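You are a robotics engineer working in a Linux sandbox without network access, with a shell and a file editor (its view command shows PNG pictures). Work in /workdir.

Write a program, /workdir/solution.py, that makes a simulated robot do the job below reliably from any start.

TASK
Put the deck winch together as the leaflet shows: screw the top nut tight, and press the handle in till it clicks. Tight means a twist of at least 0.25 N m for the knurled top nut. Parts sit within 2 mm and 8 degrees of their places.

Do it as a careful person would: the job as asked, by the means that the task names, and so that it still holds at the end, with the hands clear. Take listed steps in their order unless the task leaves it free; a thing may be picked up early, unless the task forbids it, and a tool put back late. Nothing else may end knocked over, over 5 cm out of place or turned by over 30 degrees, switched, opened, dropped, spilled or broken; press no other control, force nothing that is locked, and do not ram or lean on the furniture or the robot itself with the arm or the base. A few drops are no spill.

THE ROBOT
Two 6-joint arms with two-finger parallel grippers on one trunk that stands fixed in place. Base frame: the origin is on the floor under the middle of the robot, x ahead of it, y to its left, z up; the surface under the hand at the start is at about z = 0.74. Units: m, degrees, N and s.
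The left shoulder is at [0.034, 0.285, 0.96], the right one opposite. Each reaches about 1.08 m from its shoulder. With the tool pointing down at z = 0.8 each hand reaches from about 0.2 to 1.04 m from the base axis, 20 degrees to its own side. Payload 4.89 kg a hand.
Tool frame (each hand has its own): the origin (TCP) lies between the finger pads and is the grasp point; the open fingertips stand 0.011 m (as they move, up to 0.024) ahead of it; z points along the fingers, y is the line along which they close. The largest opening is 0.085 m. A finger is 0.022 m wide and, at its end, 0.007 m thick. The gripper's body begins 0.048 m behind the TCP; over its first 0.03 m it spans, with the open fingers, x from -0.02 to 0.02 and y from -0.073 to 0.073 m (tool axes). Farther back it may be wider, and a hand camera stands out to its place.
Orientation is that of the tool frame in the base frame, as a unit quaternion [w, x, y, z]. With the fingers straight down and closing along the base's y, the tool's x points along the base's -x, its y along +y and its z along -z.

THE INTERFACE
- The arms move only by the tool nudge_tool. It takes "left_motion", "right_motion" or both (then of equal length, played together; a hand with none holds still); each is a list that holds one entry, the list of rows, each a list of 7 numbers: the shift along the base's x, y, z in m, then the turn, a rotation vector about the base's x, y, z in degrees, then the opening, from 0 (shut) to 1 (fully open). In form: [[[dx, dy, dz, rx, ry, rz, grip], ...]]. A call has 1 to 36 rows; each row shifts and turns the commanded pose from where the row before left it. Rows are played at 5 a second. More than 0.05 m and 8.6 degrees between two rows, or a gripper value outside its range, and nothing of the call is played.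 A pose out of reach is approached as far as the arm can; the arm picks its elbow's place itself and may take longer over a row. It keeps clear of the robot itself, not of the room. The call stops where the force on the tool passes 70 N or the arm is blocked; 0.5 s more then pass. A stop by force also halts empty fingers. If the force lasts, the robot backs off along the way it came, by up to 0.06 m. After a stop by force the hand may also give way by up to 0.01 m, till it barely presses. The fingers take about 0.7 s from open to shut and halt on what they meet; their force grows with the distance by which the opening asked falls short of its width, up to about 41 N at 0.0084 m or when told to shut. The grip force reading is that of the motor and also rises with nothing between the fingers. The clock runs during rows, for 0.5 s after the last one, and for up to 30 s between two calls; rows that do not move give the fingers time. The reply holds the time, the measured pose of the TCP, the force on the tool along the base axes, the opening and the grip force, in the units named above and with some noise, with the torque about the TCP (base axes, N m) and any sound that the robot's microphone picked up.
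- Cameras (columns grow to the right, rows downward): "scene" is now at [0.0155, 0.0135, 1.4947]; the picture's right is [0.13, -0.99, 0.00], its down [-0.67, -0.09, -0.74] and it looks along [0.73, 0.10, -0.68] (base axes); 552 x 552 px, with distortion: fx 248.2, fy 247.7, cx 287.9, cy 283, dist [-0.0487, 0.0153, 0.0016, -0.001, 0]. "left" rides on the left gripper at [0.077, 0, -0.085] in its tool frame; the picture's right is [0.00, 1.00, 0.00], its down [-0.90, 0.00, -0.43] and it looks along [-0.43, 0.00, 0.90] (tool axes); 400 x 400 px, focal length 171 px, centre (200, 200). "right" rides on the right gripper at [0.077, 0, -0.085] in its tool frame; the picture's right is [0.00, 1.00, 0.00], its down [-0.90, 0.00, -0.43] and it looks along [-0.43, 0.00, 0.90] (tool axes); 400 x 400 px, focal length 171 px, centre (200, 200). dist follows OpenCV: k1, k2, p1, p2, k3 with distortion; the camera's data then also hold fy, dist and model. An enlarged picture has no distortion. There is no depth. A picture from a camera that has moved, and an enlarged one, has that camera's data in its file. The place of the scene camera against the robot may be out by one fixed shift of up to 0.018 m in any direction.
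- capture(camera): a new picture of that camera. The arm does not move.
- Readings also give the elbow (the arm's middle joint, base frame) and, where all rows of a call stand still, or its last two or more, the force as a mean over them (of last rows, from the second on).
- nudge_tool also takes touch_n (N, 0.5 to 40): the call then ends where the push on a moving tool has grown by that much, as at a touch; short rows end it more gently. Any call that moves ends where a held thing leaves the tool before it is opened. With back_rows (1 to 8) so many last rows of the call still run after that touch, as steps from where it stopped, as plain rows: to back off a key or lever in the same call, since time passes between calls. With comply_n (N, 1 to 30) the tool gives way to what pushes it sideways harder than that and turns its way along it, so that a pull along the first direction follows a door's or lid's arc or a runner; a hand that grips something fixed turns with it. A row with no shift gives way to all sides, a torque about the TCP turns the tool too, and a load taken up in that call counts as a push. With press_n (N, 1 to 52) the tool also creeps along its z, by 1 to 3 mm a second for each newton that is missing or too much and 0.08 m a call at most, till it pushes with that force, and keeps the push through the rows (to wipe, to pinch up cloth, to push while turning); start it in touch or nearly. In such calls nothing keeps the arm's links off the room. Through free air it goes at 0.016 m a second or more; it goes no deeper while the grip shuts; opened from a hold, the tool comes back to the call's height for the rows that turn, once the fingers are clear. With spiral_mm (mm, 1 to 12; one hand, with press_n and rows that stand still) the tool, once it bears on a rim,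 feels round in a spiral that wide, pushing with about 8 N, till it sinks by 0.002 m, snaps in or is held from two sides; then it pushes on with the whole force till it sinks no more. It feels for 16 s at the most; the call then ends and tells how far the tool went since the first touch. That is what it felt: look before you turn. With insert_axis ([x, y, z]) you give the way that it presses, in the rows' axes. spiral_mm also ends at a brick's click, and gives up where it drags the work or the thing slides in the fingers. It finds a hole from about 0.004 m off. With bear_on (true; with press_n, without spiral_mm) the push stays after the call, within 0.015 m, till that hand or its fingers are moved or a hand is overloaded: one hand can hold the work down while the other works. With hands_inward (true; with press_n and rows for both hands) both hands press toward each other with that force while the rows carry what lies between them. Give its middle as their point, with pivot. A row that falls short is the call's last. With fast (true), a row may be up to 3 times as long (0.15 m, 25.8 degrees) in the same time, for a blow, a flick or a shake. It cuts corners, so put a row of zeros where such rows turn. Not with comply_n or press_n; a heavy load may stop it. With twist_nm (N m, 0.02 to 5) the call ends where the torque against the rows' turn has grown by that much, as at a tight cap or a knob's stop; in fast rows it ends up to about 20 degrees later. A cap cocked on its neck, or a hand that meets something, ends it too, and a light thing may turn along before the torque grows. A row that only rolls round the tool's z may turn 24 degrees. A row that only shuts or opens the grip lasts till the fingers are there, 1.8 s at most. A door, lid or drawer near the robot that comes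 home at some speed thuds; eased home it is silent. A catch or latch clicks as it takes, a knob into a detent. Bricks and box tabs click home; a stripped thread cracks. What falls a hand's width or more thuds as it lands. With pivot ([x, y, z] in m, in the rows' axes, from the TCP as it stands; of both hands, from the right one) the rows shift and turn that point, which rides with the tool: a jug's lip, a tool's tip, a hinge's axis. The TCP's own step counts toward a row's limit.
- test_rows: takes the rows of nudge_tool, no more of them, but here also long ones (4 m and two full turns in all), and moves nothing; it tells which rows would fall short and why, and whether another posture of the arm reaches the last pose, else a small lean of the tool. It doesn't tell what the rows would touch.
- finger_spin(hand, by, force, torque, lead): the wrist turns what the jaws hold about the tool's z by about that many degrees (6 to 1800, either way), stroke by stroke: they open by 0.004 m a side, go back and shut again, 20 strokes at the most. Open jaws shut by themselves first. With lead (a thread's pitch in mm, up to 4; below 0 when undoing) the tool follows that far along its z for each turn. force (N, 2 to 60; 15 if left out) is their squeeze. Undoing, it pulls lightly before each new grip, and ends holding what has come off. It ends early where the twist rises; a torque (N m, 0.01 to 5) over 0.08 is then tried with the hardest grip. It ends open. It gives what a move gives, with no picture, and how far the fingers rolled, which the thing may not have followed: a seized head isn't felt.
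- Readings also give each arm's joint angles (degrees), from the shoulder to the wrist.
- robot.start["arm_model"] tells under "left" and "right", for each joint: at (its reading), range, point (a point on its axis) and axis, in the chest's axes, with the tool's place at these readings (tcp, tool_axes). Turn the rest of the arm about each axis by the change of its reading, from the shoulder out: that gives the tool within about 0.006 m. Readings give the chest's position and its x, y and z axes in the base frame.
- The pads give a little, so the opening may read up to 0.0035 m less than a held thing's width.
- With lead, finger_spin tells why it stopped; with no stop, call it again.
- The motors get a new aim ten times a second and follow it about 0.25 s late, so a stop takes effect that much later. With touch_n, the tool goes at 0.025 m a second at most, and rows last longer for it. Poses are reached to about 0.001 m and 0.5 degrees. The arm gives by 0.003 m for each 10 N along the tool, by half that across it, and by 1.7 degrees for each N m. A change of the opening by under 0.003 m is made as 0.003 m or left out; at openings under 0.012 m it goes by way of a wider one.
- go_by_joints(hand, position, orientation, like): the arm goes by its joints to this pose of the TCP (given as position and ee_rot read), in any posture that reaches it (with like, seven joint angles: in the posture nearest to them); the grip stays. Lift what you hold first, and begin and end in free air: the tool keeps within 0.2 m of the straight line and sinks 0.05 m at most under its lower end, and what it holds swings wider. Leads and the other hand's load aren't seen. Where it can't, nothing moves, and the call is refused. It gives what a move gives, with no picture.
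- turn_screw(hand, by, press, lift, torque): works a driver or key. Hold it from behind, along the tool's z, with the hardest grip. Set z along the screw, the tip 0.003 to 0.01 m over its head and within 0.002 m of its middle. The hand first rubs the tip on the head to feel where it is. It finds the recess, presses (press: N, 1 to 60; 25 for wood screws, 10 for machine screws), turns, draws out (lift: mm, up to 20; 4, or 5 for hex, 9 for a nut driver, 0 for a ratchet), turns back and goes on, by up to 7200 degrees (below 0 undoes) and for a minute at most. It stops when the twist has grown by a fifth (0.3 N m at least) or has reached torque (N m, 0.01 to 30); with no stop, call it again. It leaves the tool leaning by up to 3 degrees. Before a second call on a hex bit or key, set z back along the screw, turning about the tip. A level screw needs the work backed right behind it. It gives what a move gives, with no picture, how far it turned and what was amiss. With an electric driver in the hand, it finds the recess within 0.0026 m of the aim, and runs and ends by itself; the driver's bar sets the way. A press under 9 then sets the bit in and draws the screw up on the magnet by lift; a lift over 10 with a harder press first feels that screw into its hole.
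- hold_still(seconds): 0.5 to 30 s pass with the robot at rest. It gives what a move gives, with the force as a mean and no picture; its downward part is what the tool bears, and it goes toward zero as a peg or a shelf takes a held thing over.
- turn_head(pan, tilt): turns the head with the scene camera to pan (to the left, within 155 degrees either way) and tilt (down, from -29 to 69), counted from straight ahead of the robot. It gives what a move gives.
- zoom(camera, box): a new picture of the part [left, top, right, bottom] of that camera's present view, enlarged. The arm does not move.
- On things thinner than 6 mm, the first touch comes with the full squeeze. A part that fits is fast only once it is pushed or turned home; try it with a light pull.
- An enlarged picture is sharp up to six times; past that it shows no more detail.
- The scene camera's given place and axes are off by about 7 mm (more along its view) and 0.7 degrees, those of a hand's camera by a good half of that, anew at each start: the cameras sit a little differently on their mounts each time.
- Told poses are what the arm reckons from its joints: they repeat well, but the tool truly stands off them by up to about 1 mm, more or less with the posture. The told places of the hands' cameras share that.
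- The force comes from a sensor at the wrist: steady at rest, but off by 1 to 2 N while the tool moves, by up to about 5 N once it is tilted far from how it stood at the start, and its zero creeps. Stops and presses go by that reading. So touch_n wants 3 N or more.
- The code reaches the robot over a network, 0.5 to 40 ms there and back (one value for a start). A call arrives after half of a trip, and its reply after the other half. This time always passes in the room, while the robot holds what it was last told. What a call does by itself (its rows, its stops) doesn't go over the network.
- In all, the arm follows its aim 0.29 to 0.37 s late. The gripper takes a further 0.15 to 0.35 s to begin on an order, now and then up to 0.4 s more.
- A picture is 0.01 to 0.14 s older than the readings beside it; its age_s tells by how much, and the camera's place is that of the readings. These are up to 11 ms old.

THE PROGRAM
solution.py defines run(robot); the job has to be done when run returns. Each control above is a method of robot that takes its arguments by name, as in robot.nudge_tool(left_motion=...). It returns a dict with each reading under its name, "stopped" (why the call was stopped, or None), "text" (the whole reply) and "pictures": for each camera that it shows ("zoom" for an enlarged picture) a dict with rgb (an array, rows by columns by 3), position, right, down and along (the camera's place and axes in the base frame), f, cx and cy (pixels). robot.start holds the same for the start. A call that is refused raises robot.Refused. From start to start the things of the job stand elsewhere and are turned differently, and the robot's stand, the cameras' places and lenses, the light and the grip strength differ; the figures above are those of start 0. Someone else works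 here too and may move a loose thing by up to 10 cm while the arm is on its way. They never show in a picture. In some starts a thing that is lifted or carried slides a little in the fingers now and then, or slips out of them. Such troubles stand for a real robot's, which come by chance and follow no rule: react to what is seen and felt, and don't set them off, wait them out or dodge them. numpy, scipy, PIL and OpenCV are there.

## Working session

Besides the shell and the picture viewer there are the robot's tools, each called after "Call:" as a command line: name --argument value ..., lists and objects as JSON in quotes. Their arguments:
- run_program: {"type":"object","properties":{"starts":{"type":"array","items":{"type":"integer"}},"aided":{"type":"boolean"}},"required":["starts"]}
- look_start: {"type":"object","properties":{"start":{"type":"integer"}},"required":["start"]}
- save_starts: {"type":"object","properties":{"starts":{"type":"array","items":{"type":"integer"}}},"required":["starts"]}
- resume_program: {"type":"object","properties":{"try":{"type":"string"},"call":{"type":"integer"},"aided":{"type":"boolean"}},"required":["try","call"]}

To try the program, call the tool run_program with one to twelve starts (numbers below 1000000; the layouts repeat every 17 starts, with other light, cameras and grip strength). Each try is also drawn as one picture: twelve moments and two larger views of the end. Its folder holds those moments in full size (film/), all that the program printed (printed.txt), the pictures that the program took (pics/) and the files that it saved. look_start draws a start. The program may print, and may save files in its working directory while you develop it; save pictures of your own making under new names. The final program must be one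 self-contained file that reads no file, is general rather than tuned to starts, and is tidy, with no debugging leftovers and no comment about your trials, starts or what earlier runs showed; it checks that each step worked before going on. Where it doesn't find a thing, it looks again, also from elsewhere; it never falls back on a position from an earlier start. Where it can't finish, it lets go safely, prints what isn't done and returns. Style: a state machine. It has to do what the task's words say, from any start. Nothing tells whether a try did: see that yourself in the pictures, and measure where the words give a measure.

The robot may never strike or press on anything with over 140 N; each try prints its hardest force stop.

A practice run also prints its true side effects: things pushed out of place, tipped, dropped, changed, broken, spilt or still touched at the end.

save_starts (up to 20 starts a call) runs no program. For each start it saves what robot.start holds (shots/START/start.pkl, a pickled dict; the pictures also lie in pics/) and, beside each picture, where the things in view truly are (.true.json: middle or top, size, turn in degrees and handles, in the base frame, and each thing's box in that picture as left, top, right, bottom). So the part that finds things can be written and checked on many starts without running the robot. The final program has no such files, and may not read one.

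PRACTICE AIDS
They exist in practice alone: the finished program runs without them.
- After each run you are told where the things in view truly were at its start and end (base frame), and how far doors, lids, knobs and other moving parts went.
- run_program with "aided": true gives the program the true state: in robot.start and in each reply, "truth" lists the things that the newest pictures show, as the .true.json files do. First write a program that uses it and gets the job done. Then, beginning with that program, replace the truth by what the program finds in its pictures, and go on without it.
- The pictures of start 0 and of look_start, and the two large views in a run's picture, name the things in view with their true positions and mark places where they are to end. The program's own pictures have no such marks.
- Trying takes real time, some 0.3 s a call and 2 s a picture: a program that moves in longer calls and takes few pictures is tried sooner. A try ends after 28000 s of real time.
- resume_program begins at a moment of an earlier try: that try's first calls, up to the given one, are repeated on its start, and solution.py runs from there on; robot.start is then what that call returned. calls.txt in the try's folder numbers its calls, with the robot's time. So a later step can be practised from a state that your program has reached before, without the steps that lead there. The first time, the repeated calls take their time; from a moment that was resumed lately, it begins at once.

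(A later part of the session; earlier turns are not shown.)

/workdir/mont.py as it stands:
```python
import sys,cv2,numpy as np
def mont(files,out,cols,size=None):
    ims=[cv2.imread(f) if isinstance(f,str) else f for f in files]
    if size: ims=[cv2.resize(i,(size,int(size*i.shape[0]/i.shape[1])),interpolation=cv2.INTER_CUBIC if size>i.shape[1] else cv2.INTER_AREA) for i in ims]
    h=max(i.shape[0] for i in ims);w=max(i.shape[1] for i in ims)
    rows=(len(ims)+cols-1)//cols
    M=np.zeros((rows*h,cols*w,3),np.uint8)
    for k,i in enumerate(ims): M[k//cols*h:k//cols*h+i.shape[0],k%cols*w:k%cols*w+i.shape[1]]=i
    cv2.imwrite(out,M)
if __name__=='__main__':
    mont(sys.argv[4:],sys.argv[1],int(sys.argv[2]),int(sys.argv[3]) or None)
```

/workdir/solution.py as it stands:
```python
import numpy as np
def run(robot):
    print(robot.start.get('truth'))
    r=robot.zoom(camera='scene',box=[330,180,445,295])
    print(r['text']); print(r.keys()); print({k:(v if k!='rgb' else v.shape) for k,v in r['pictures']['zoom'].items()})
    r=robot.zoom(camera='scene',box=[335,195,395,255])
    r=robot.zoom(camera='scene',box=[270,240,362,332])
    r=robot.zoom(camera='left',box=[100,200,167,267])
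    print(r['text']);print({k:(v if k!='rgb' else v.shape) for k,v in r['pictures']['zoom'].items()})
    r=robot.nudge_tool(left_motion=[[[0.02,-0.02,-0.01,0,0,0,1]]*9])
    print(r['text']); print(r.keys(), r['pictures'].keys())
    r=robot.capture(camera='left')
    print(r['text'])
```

Call:
run_program --starts '[0]' --aided true

```text
start 0: the program ran to its end; ended at 3 s after 6 calls; force stops 0; side effects: none; picture: runs/003_start0/film.png
truly, at the start (base frame, m): gear axle middle [0.672, 0.081, 0.754], turned 74.0 degrees; winch gear middle [0.614, 0.266, 0.747], turned -126.0 degrees; winch pawl middle [0.665, 0.044, 0.75], turned 99.0 degrees; roller bearing middle [0.726, -0.145, 0.751], turned 110.0 degrees; gear axle middle [0.685, -0.032, 0.754], turned -62.0 degrees; winch gear middle [0.803, 0.405, 0.747], turned -32.0 degrees; winch pawl middle [0.79, -0.22, 0.75], turned -3.0 degrees; roller bearing middle [0.999, 0.055, 0.751], turned 39.0 degrees; thrust washer middle [0.858, 0.267, 0.763], turned -90.0 degrees; bearing spacer middle [0.76, -0.261, 0.746], turned -3.0 degrees; winch drum middle [0.581, -0.243, 0.784], turned 33.0 degrees; top ring middle [0.855, 0.175, 0.765], turned -90.0 degrees; knurled top nut middle [0.796, 0.086, 0.755], turned -40.0 degrees; winch handle middle [0.89, -0.088, 0.757], turned 83.0 degrees
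truly, at the end (base frame, m): gear axle middle [0.672, 0.081, 0.754], turned 74.0 degrees; winch gear middle [0.614, 0.266, 0.747], turned -126.0 degrees; winch pawl middle [0.665, 0.044, 0.75], turned 99.0 degrees; roller bearing middle [0.726, -0.145, 0.751], turned 110.0 degrees; gear axle middle [0.685, -0.032, 0.754], turned -62.0 degrees; winch gear middle [0.803, 0.405, 0.747], turned -32.0 degrees; winch pawl middle [0.79, -0.22, 0.75], turned -3.0 degrees; roller bearing middle [0.999, 0.055, 0.751], turned 39.0 degrees; thrust washer middle [0.858, 0.267, 0.763], turned -90.0 degrees; bearing spacer middle [0.76, -0.261, 0.746], turned -3.0 degrees; winch drum middle [0.581, -0.243, 0.784], turned 33.0 degrees; top ring middle [0.855, 0.175, 0.765], turned -90.0 degrees; knurled top nut middle [0.796, 0.086, 0.755], turned -40.0 degrees; winch handle middle [0.89, -0.088, 0.757], turned 83.0 degrees; winch parts board middle [0.81, 0.215, 0.753], turned -90.0 degrees
], 'size': [0.106, 0.106, 0.088], 'yaw': 33.0, 'tilt': 0, 'foot_top_z': [0.74, 0.828]}, {'name': 'top ring', 'centre': [0.855, 0.175, 0.765], 'size': [0.058, 0.058, 0.008], 'yaw': -90.0, 'tilt': 0, 'foot_top_z': [0.761, 0.769]}, {'name': 'knurled top nut', 'centre': [0.796, 0.086, 0.755], 'size': [0.04, 0.04, 0.012], 'yaw': -40.0, 'tilt': 29, 'foot_top_z': [0.736, 0.774]}, {'name': 'winch handle', 'centre': [0.89, -0.088, 0.757], 'size': [0.184, 0.03, 0.103], 'yaw': 83.0, 'tilt': 103, 'foot_top_z': [0.724, 0.79]}]
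4.63 times; it has an f, cx and cy of its own
dict_keys(['stopped', 'text', '4.63 times; it has an f, cx and cy of its own', 'truth', 'pictures'])
{'position': array([0.0155, 0.0135, 1.4947]), 'right': array([ 0.1314, -0.9913,  0.    ]), 'down': array([-0.6721, -0.0891, -0.7351]), 'along': array([ 0.7287,  0.0966, -0.678 ]), 'f': 1148.2, 'cx': -195.4, 'cy': 493.7, 'age_s': 0.118, 'rgb': (552, 552, 3)}
5.97 times; it has an f, cx and cy of its own
{'position': array([0.4496, 0.1912, 1.1938]), 'right': array([-2.0e-04,  1.0e+00, -4.1e-03]), 'down': array([0.9034, 0.0018, 0.4286]), 'along': array([ 0.4286, -0.0036, -0.9034]), 'f': 1023.2, 'cx': 597.0, 'cy': 0.0, 'age_s': 0.11, 'rgb': (400, 400, 3)}
t: 2.8
left_position: [0.7057, 0.0124, 1.019]
left_ee_rot: [-0.001, 0.0, 1.0, -0.001]
left_wrist_force: [-0.2, 0.0, -0.2]
left_moment: [0.01, -0.03, 0.03]
left_gripper_width: 0.0853
left_grip_force: 0.0
left_joint angles: [22.1, 37.9, 0.0, 57.0, 94.9, 89.8, 22.1]
left_elbow: [0.3001, 0.3149, 1.295]
right_position: [0.5108, -0.3425, 1.1138]
right_ee_rot: [0.001, 0.0, 1.0, 0.001]
right_wrist_force: [0.0, 0.5, -0.2]
right_moment: [-0.06, 0.01, 0.0]
right_gripper_width: 0.0853
right_grip_force: 0.1
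right_joint angles: [-7.3, -7.3, 0.0, 101.1, 93.8, 89.9, -7.3]
right_elbow: [0.0069, -0.406, 1.3821]
left joints allow a turn about the tool's z of: [190.0, -150.0]
chest position: [-0.0001, -0.0, 0.9601]
chest axes: [[1.0, -0.0001, 0.0], [0.0001, 1.0, 0.0], [0.0, 0.0, 1.0]]
head pan, tilt: [7.6, 42.7]
dict_keys(['stopped', 'text', 't', 'left_position', 'left_ee_rot', 'left_wrist_force', 'left_moment', 'left_gripper_width', 'left_grip_force', 'left_joint angles', 'left_elbow', 'right_position', 'right_ee_rot', 'right_wrist_force', 'right_moment', 'right_gripper_width', 'right_grip_force', 'right_joint angles', 'right_elbow', "left joints allow a turn about the tool's z of", 'chest position', 'chest axes', 'head pan, tilt', 'truth', 'pictures']) dict_keys([])
taken
```

```bash
cd /workdir; ls -R runs/003_start0; cat runs/003_start0/calls.txt; python3 mont.py v/a.png 2 900 runs/003_start0/pics/00[1234]*.png
```

```text
runs/003_start0:
calls.txt
film
film.png
pics
printed.txt
solution.py

runs/003_start0/film:
00_0s.png
01_0s.png
02_0s.png
03_0s.png
04_0s.png
05_0s.png
06_3s.png
07_3s.png
08_3s.png
09_3s.png
10_3s.png
11_3s.png

runs/003_start0/pics:
000_left.json
000_left.png
000_right.json
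000_right.png
000_scene.json
000_scene.png
001_zoom.json
001_zoom.png
002_zoom.json
002_zoom.png
003_zoom.json
003_zoom.png
004_zoom.json
004_zoom.png
006_left.json
006_left.png
1 0.0 s zoom
2 0.1 s zoom
3 0.1 s zoom
4 0.1 s zoom
5 2.8 s nudge_tool
6 2.8 s capture
```

View /workdir/v/a.png

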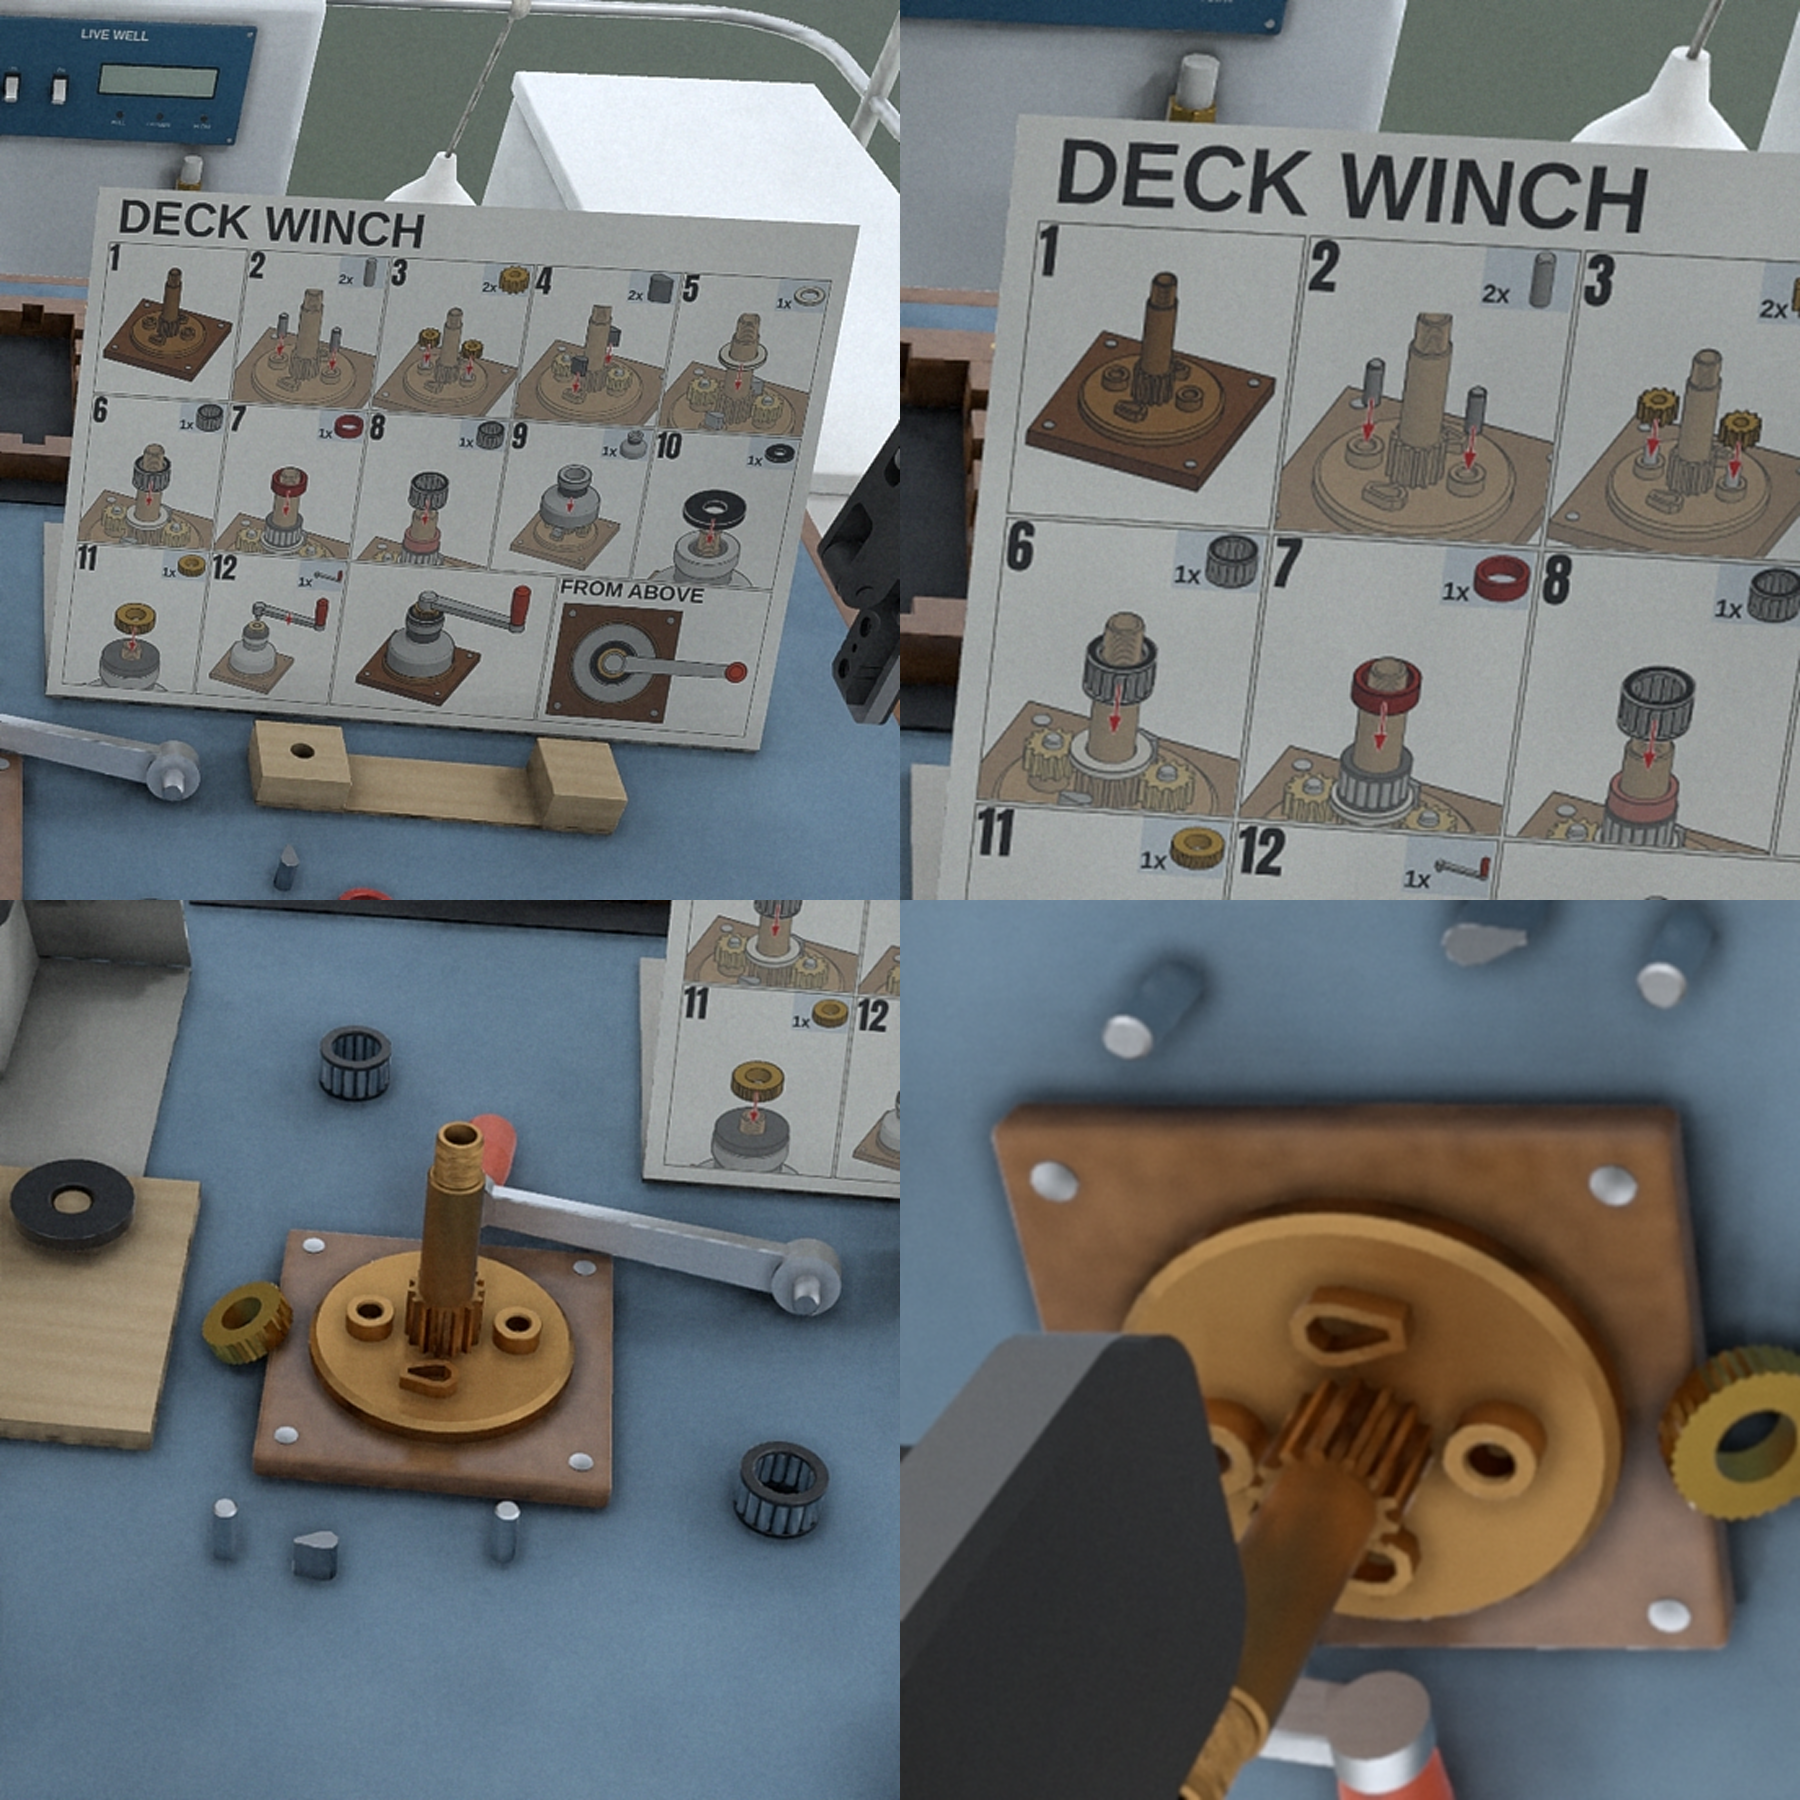

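View /workdir/runs/003_start0/film.png

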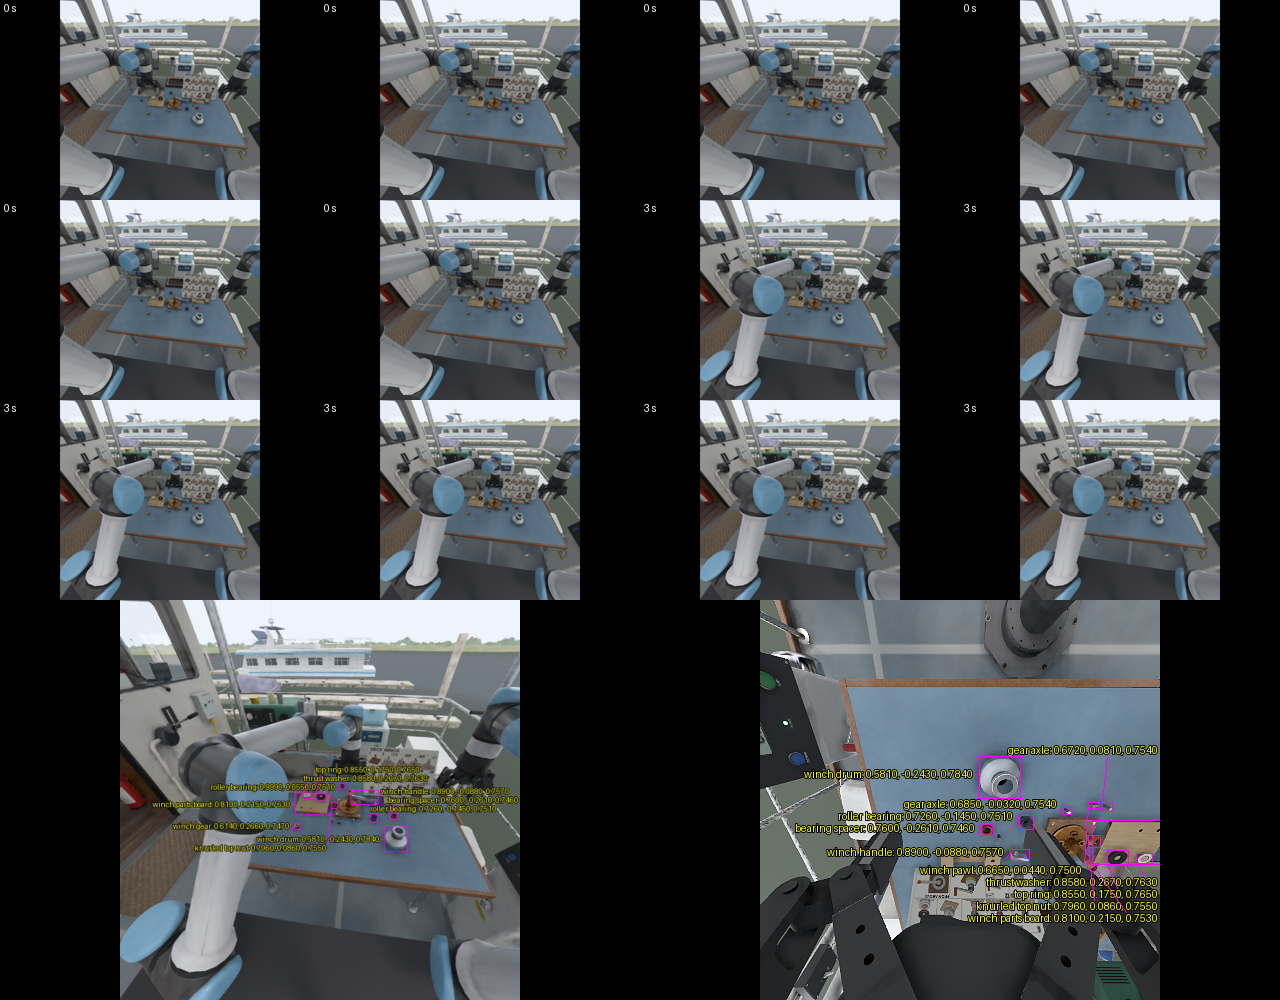

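```bash
cd /workdir; mkdir -p x; cat > x/lib0.py <<'E'
import numpy as np, pickle, time
from scipy.spatial.transform import Rotation as Rot
R0=np.diag([-1.,1,-1])
def rz(a): return Rot.from_euler('z',a,degrees=True).as_matrix()
def ry(a): return Rot.from_euler('y',a,degrees=True).as_matrix()
def rx(a): return Rot.from_euler('x',a,degrees=True).as_matrix()
def ori(yaw,lean=0,roll=0): return rz(yaw)@ry(-lean)@rx(roll)@R0
CAM_P=np.array([0.077,0,-0.085]); a=np.radians(25.4)
CAM_R=np.array([[0,1,0],[-np.cos(a),0,-np.sin(a)],[-np.sin(a),0,np.cos(a)]]).T
class X:
    def __init__(s,robot):
        s.r=robot; s.last=robot.start; s.g={h:min(1,s.last[h+'_gripper_width']/0.085) if s.last[h+'_grip_force']<5 else 0 for h in('left','right')}; s.log=[]
        s.truth=robot.start.get('truth')
    def pose(s,h):
        q=s.last[h+'_ee_rot']; return np.array(s.last[h+'_position']),Rot.from_quat([*q[1:],q[0]]).as_matrix()
    def nudge(s,h,rows,**k):
        s.last=s.r.nudge_tool(**{h+'_motion':[[list(map(float,r)) for r in rows]]},**k)
        return s.last
    def rep(s,h,tag=''):
        l=s.last; extra=[x for x in l['text'].split('\n') if not x.startswith(('left','right','chest','head','t:'))]
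        print(tag,'t',l['t'],l[h+'_position'],'F',l[h+'_wrist_force'],'M',l[h+'_moment'],'w',l[h+'_gripper_width'],l[h+'_grip_force'],l['stopped'],extra)
    def go(s,h,p=None,R=None,g=None,step=0.04,**k):
        p0,Ra=s.pose(h); p=p0 if p is None else np.array(p,float); R=Ra if R is None else R
        if g is not None: s.g[h]=g
        rv=Rot.from_matrix(R@Ra.T).as_rotvec(degrees=True)
        n=int(max(1,np.ceil(np.linalg.norm(p-p0)/step),np.ceil(np.linalg.norm(rv)/8)))
        rows=[[*((p-p0)/n),*(rv/n),s.g[h]]]*n
        for i in range(0,n,36):
            s.nudge(h,rows[i:i+36],**k)
            if s.last['stopped']: break
        if s.last['stopped'] and not k: s.rep(h,'STOP')
        return s.last
    def cam(s,h):
        p,R=s.pose(h); return p+R@CAM_P,R@CAM_R
    def shot(s,h,P,size,tag=''):
        if h=='scene':
            c=s.r.start['pictures']['scene'] if 'scene' in s.r.start['pictures'] else s.r.capture(camera='scene')['pictures']['scene']
            p=c['position'];R=np.array([c['right'],c['down'],c['along']]).T; f,cx,cy,W=c['f'],c['cx'],c['cy'],552
        else: p,R=s.cam(h); f,cx,cy,W=171.4,200,200,400
        v=R.T@(np.array(P)-p); u=np.array([cx,cy])+f*v[:2]/v[2]; r=min(W/2,max(W/12,f*size/2/v[2])); u=np.clip(u,r,W-r)
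        z=s.r.zoom(camera=h,box=[float(x) for x in(u[0]-r,u[1]-r,u[0]+r,u[1]+r)])
        s.log.append(dict(tag=tag,h=h,pic=z['pictures']['zoom'],truth=z.get('truth'),read={k:v for k,v in s.last.items() if k not in('pictures','text','truth','arm_model')}))
        if z.get('truth'): s.truth=z['truth']
        return z
    def view(s,h,P,yaw,lean,d,off=0,roll=0):
        R=ori(yaw,lean,roll); a=R@CAM_R@np.array([0,-np.sin(np.radians(off)),np.cos(np.radians(off))])
        s.go(h,np.array(P)-a*d-R@CAM_P,R); s.nudge(h,[[0]*6+[s.g[h]]])
    def save(s): pickle.dump(s.log,open('log.pkl','wb'))
    def find(s,name): return [t for t in s.truth if t['name']==name]
E
cat > x/e1.py <<'E'
def run(robot):
    x=X(robot); t0=time.time()
    B=[0.78,0.0,0.79]
    for yaw,lean,d,off in [(0,0,.30,25),(0,0,.28,0),(0,25,.26,5),(-45,10,.28,10),(-90,0,.30,25),(-90,30,.26,5),(-140,0,.28,10),(-60,0,.36,25),(50,0,.28,10),(100,0,.28,25)]:
        x.view('left',B,yaw,lean,d,off); x.shot('left',B,0.17,'base'); x.rep('left')
    x.view('left',B,0,0,.26,25)
    for dx,dy in[(0,.03),(0,-.03),(.03,0),(-.03,0)]:
        P=[B[0]+dx,B[1]+dy,.78]; x.view('left',P,0,0,.26,25); x.shot('left',P,0.05,'feat')
    for P,sz in [([.665,.044,.76],.03),([.672,.081,.76],.03),([.614,.266,.75],.04),([.858,.267,.765],.06),([.855,.175,.765],.07),([.796,.086,.755],.06)]:
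        x.view('left',P,0,0,.26,25); x.shot('left',P,sz,'part')
    x.go('left',[.55,.3,1.05],ori(0))
    for P,sz in [([.726,-.145,.76],.05),([.76,-.261,.75],.05),([.581,-.243,.8],.12)]:
        x.view('right',P,0,0,.24,25); x.shot('right',P,sz,'part')
    P=[.581,-.243,.79]
    x.view('right',P,0,50,.24,0); x.shot('right',P,.13,'part')
    x.go('right',[.5,-.27,1.0],ori(0,50))
    x.go('right',[.76,-.27,1.0],ori(0,50))
    x.shot('right',[1.0,-.27,.87],.5,'leaf')
    for y in(-.13,-.27,-.41):
        for P in([1.02,y,.92],[.98,y,.80]): x.shot('right',P,.16,'leaf')
    print(time.time()-t0)
    x.save()
E
cat x/lib0.py x/e1.py > solution.py
```

```text
(no output)
```

Call:
run_program --starts '[0]' --aided true

```text
start 0: the program ran to its end; ended at 77 s after 84 calls; force stops 0; side effects: none; picture: runs/004_start0/film.png
truly, at the start (base frame, m): gear axle middle [0.672, 0.081, 0.754], turned 74.0 degrees; winch gear middle [0.614, 0.266, 0.747], turned -126.0 degrees; winch pawl middle [0.665, 0.044, 0.75], turned 99.0 degrees; roller bearing middle [0.726, -0.145, 0.751], turned 110.0 degrees; gear axle middle [0.685, -0.032, 0.754], turned -62.0 degrees; winch gear middle [0.803, 0.405, 0.747], turned -32.0 degrees; winch pawl middle [0.79, -0.22, 0.75], turned -3.0 degrees; roller bearing middle [0.999, 0.055, 0.751], turned 39.0 degrees; thrust washer middle [0.858, 0.267, 0.763], turned -90.0 degrees; bearing spacer middle [0.76, -0.261, 0.746], turned -3.0 degrees; winch drum middle [0.581, -0.243, 0.784], turned 33.0 degrees; top ring middle [0.855, 0.175, 0.765], turned -90.0 degrees; knurled top nut middle [0.796, 0.086, 0.755], turned -40.0 degrees; winch handle middle [0.89, -0.088, 0.757], turned 83.0 degrees
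truly, at the end (base frame, m): winch gear middle [0.614, 0.266, 0.747], turned -126.0 degrees; winch pawl middle [0.665, 0.044, 0.75], turned 99.0 degrees; roller bearing middle [0.726, -0.145, 0.751], turned 110.0 degrees; winch gear middle [0.803, 0.405, 0.747], turned -32.0 degrees; winch pawl middle [0.79, -0.22, 0.75], turned -3.0 degrees; roller bearing middle [0.999, 0.055, 0.751], turned 39.0 degrees; thrust washer middle [0.858, 0.267, 0.763], turned -90.0 degrees; bearing spacer middle [0.76, -0.261, 0.746], turned -3.0 degrees; winch drum middle [0.581, -0.243, 0.784], turned 33.0 degrees; top ring middle [0.855, 0.175, 0.765], turned -90.0 degrees; knurled top nut middle [0.796, 0.086, 0.755], turned -40.0 degrees; winch handle middle [0.89, -0.088, 0.757], turned 83.0 degrees; handle rest middle [0.875, -0.31, 0.754], turned -90.0 degrees; leaflet middle [1.029, -0.3, 0.873], turned -90.0 degrees; winch parts board middle [0.81, 0.215, 0.753], turned -90.0 degrees
 t 3.9 [0.8326, 0.0129, 1.0115] F [0.2, 0.3, -0.1] M [-0.05, 0.02, 0.01] w 0.0853 0.0 None []
 t 6.4 [0.7367, -0.0, 0.958] F [0.3, 0.1, 0.0] M [0.0, 0.04, 0.01] w 0.0853 0.1 None []
 t 8.8 [0.7007, -0.0002, 0.9277] F [1.1, 1.1, 0.6] M [-0.11, 0.17, -0.06] w 0.0853 0.0 None []
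 t 11.6 [0.759, 0.0206, 0.973] F [0.1, -0.2, -0.3] M [0.04, -0.03, 0.01] w 0.0853 0.1 None []
 t 14.7 [0.7799, -0.0743, 1.0044] F [0.0, -0.2, -0.4] M [0.04, -0.03, 0.01] w 0.0853 0.0 None []
 t 17.4 [0.7802, 0.0911, 0.9209] F [-0.4, -1.6, -0.4] M [0.2, -0.08, 0.04] w 0.0853 0.1 None []
 t 20.6 [0.7779, -0.0018, 0.9755] F [-0.3, 0.3, -0.2] M [-0.04, -0.04, 0.02] w 0.0853 0.0 None []
 t 23.5 [0.7985, -0.0366, 1.0243] F [0.1, 0.3, -0.3] M [-0.02, 0.0, 0.0] w 0.0853 0.0 None []
 t 28.9 [0.7811, 0.0025, 0.9748] F [-0.1, -0.3, 0.2] M [0.04, -0.01, 0.01] w 0.0853 0.0 None []
 t 31.9 [0.7676, 0.0731, 0.9853] F [0.1, -0.4, 0.0] M [0.06, 0.01, 0.01] w 0.0853 0.1 None []
67.61859631538391
```

```bash
cd /workdir; ls runs/004_start0; cat > lm.py <<'E'
import sys,pickle,cv2
from mont import mont
# usage: lm.py run tagprefix cols size [from to]
L=pickle.load(open(f'runs/{sys.argv[1]}/log.pkl','rb'))
ims=[]
for i,l in enumerate(L):
    if l['tag'].startswith(sys.argv[2]) or sys.argv[2]=='-':
        im=l['pic']['rgb'][:,:,::-1].copy(); cv2.putText(im,f"{i} {l['tag']}",(3,14),0,0.45,(0,255,255),1); ims.append(im)
if len(sys.argv)>5: ims=ims[int(sys.argv[5]):int(sys.argv[6])]
mont(ims,'v/a.png',int(sys.argv[3]),int(sys.argv[4]))
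E
python3 lm.py 004_start0 - 4 400 0 16
```

```text
calls.txt
film
film.png
log.pkl
pics
printed.txt
solution.py
```

View /workdir/v/a.png

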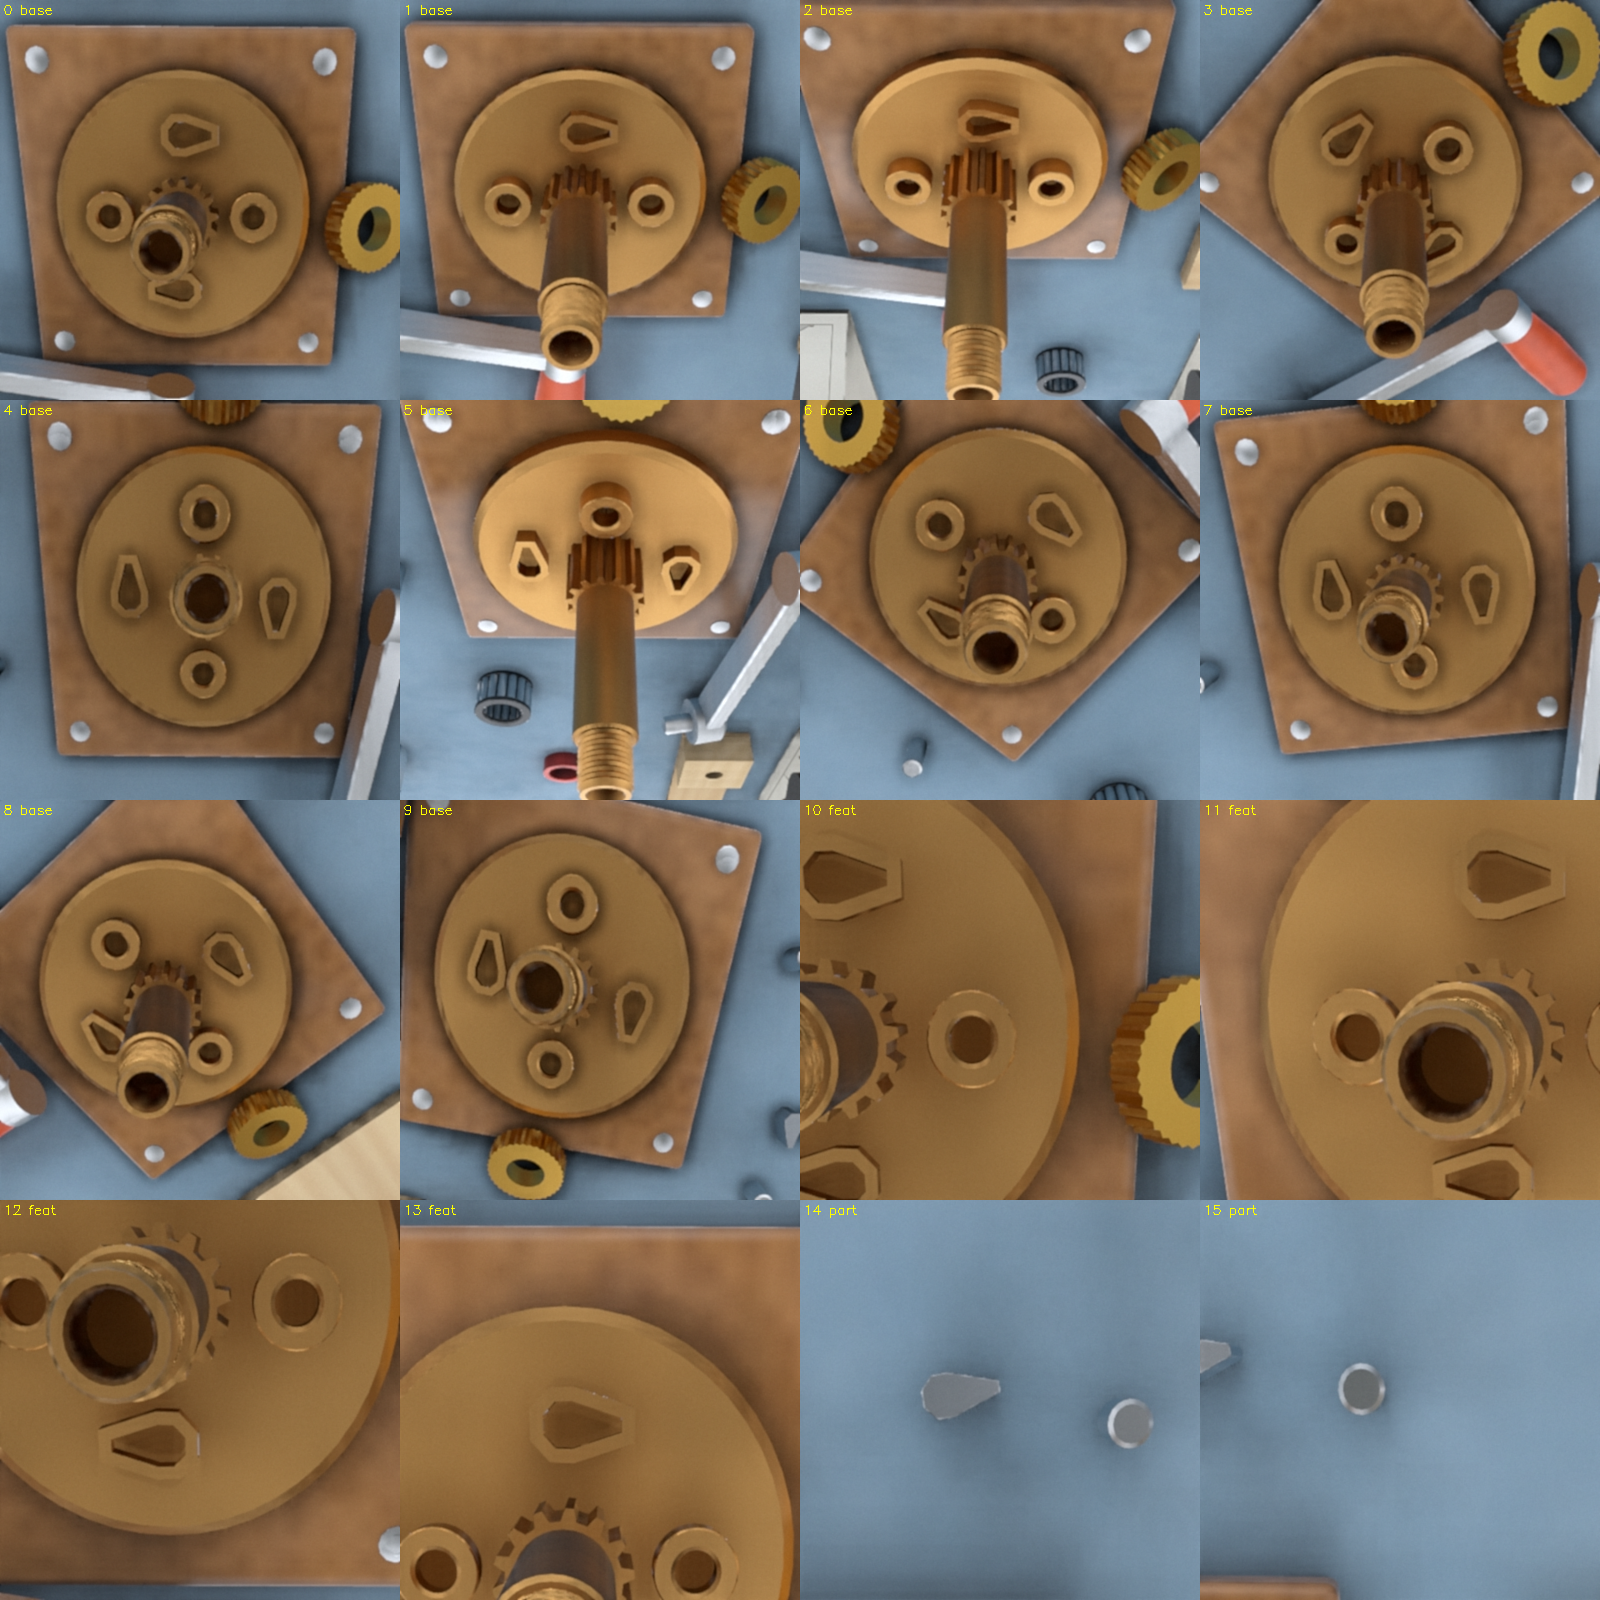

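```bash
cd /workdir; python3 lm.py 004_start0 - 4 400 16 32
```

```text
(no output)
```

View /workdir/v/a.png

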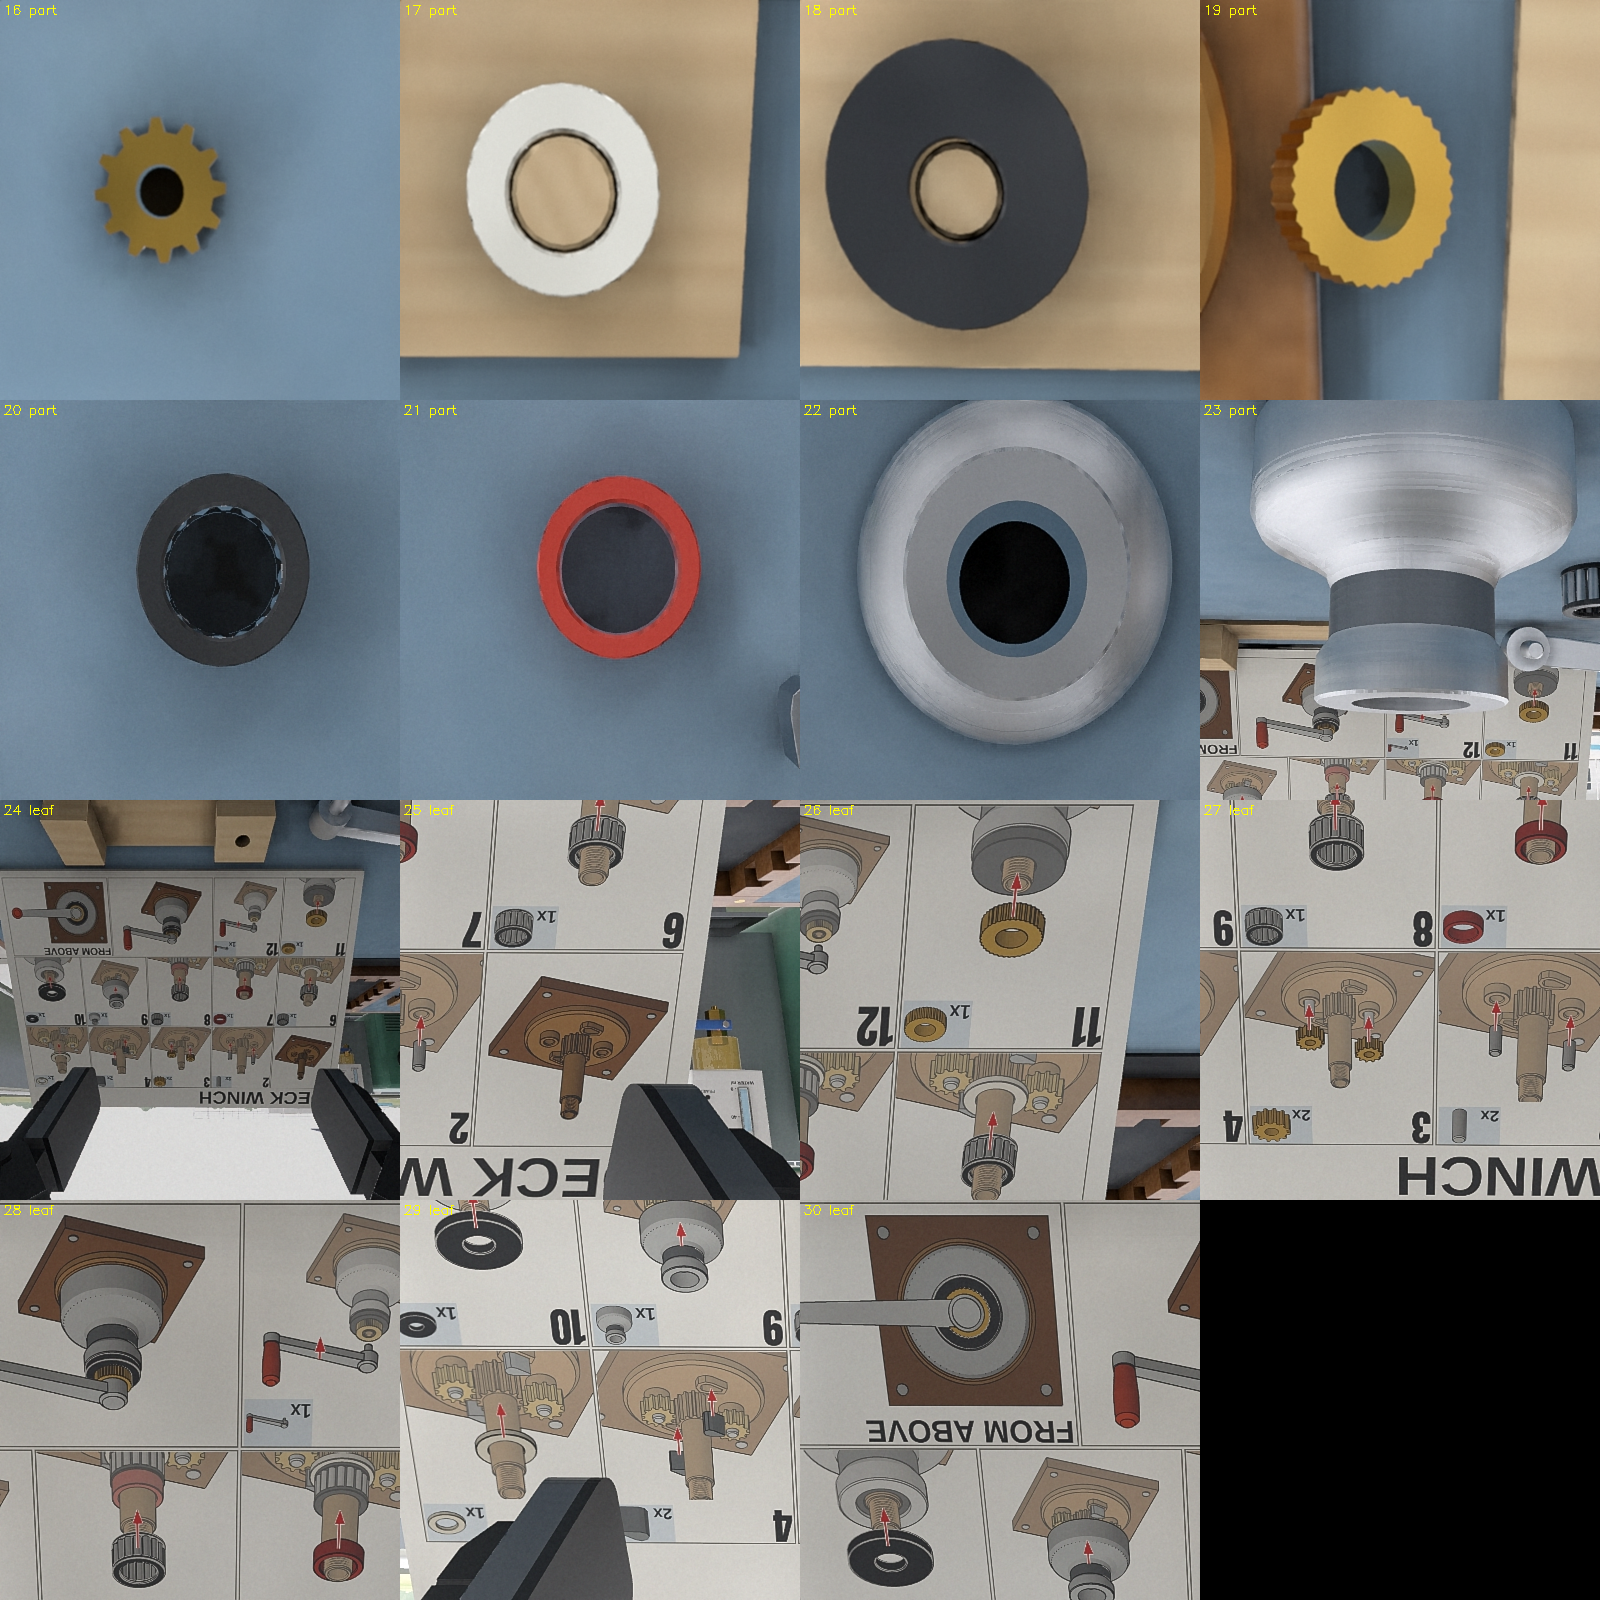

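```bash
cd /workdir; cat > x/ba.py <<'E'
import pickle,cv2,numpy as np,sys
from scipy.optimize import least_squares
from scipy.spatial.transform import Rotation as Rot
np.set_printoptions(precision=4,suppress=True,linewidth=150)
def cam(pic,c):
    R=np.array([pic['right'],pic['down'],pic['along']]).T
    u,_,vt=np.linalg.svd(R);R=u@vt
    return pic['position']+R@c[:3],R@Rot.from_rotvec(c[3:6]).as_matrix(),pic['f']*(1+(c[6] if len(c)>6 else 0))
def proj(pic,c,P):
    p,R,f=cam(pic,c); v=(np.asarray(P)-p)@R; n=v[...,:2]/v[...,2:]
    if len(c)>7: n=n*(1+c[7]*(n**2).sum(-1,keepdims=True))
    return f*n+[pic['cx']-.5,pic['cy']-.5]
def back(pic,c,uv,z):
    p,R,f=cam(pic,c); uv=np.asarray(uv,float); d=np.concatenate([(uv-[pic['cx']-.5,pic['cy']-.5])/f,np.ones(uv.shape[:-1]+(1,))],-1)@R.T
    return p+d*((z-p[2])/d[...,2:])
def ortho(pic,c,O,U,V,half,res):
    g=np.arange(-half,half+res/2,res); a,b=np.meshgrid(g,g)
    P=np.array(O)+a[...,None]*np.array(U)+b[...,None]*np.array(V); uv=proj(pic,c,P).astype(np.float32)
    return cv2.remap(pic['rgb'],uv[...,0],uv[...,1],cv2.INTER_CUBIC)
def screws(pic,c,S):
    im=pic['rgb'].astype(float); out=[]
    m=(im[...,2]-im[...,0]*0.8)
    n,lab,st,cen=cv2.connectedComponentsWithStats((m>0).astype(np.uint8))
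    for k,P in enumerate(S):
        u=proj(pic,c,P); cand=[i for i in range(1,n) if 100<st[i,4]<900 and np.linalg.norm(cen[i]-u)<35 and st[i,0]>0 and st[i,1]>0 and st[i,0]+st[i,2]<400 and st[i,1]+st[i,3]<400]
        if len(cand)==1: out.append((k,cen[cand[0]]))
    return out
SG=np.array([[1,1],[1,-1],[-1,-1],[-1,1]])
def S(b):
    return np.c_[SG*b[4],np.zeros(4)]@Rot.from_rotvec([0,0,b[3]]).as_matrix().T+b[:3]
if __name__=='__main__':
    L=pickle.load(open('runs/004_start0/log.pkl','rb'))[:10]
    b0=np.array([.785,-.005,.754,0,.056])
    obs=[(i,k,u) for i,l in enumerate(L) for k,u in screws(l['pic'],np.zeros(6),S(b0))]
    print(len(obs))
    for n in(6,7,8):
        f=lambda x:np.concatenate([proj(L[i]['pic'],x[5:],S(x)[k])-u for i,k,u in obs])
        r=least_squares(f,np.r_[b0,np.zeros(n)],x_scale=1e-3)
        print(r.x,np.sqrt(np.mean(r.fun**2)), np.sqrt(np.diag(np.linalg.inv(r.jac.T@r.jac)))*np.sqrt(np.mean(r.fun**2))*1e3)
        if n==6:
            np.save('x/c0.npy',r.x)
            for i in range(10): print(i,r.fun.reshape(-1,2)[[j for j,o in enumerate(obs) if o[0]==i]].round(1).tolist())
E
python3 x/ba.py
```

```text
26
[ 0.7894 -0.0028  0.755  -0.002   0.0621  0.007  -0.0009  0.0044  0.0006  0.0036 -0.0031] 0.3821227497401498 [0.0478 0.0474 0.2688 1.2416 0.0653 0.4217 0.4911 0.3685 1.2098 1.4442 0.8639]
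0 [[-0.4, -0.2], [-0.2, 0.0], [-0.4, -0.3], [-0.7, -0.4]]
1 [[0.4, 0.2], [0.1, 0.3], [0.3, 0.0], [0.2, 0.2]]
2 [[0.4, 0.7], [-0.0, 0.5], [-0.2, -0.0], [0.6, -0.1]]
3 [[0.0, 0.0]]
4 [[0.4, 0.4], [0.2, 0.4], [0.1, 0.3]]
5 [[-0.8, 0.1], [-0.6, -1.0]]
6 [[0.4, -0.3]]
7 [[0.3, -0.1], [0.1, -0.5], [0.3, -0.4]]
8 [[-0.1, 0.2], [-0.4, -0.5]]
9 [[-0.0, 0.8], [0.2, -0.3]]
[ 0.7893 -0.0028  0.7553 -0.0017  0.0621  0.0069 -0.0008  0.0062  0.0007  0.0038 -0.0034 -0.0072] 0.3626411703241434 [0.0456 0.0473 0.28   1.1883 0.0621 0.3978 0.466  0.8269 1.1454 1.3758 0.8319 2.9847]
[ 0.7893 -0.0028  0.7553 -0.0017  0.0621  0.0069 -0.0007  0.0058  0.001   0.004  -0.0034 -0.0062  0.0012] 0.3618105998221095 [0.0456 0.0472 0.2831 1.1881 0.0622 0.4112 0.5124 1.0985 1.3437 1.4088 0.8302 3.5877 2.4501]
```

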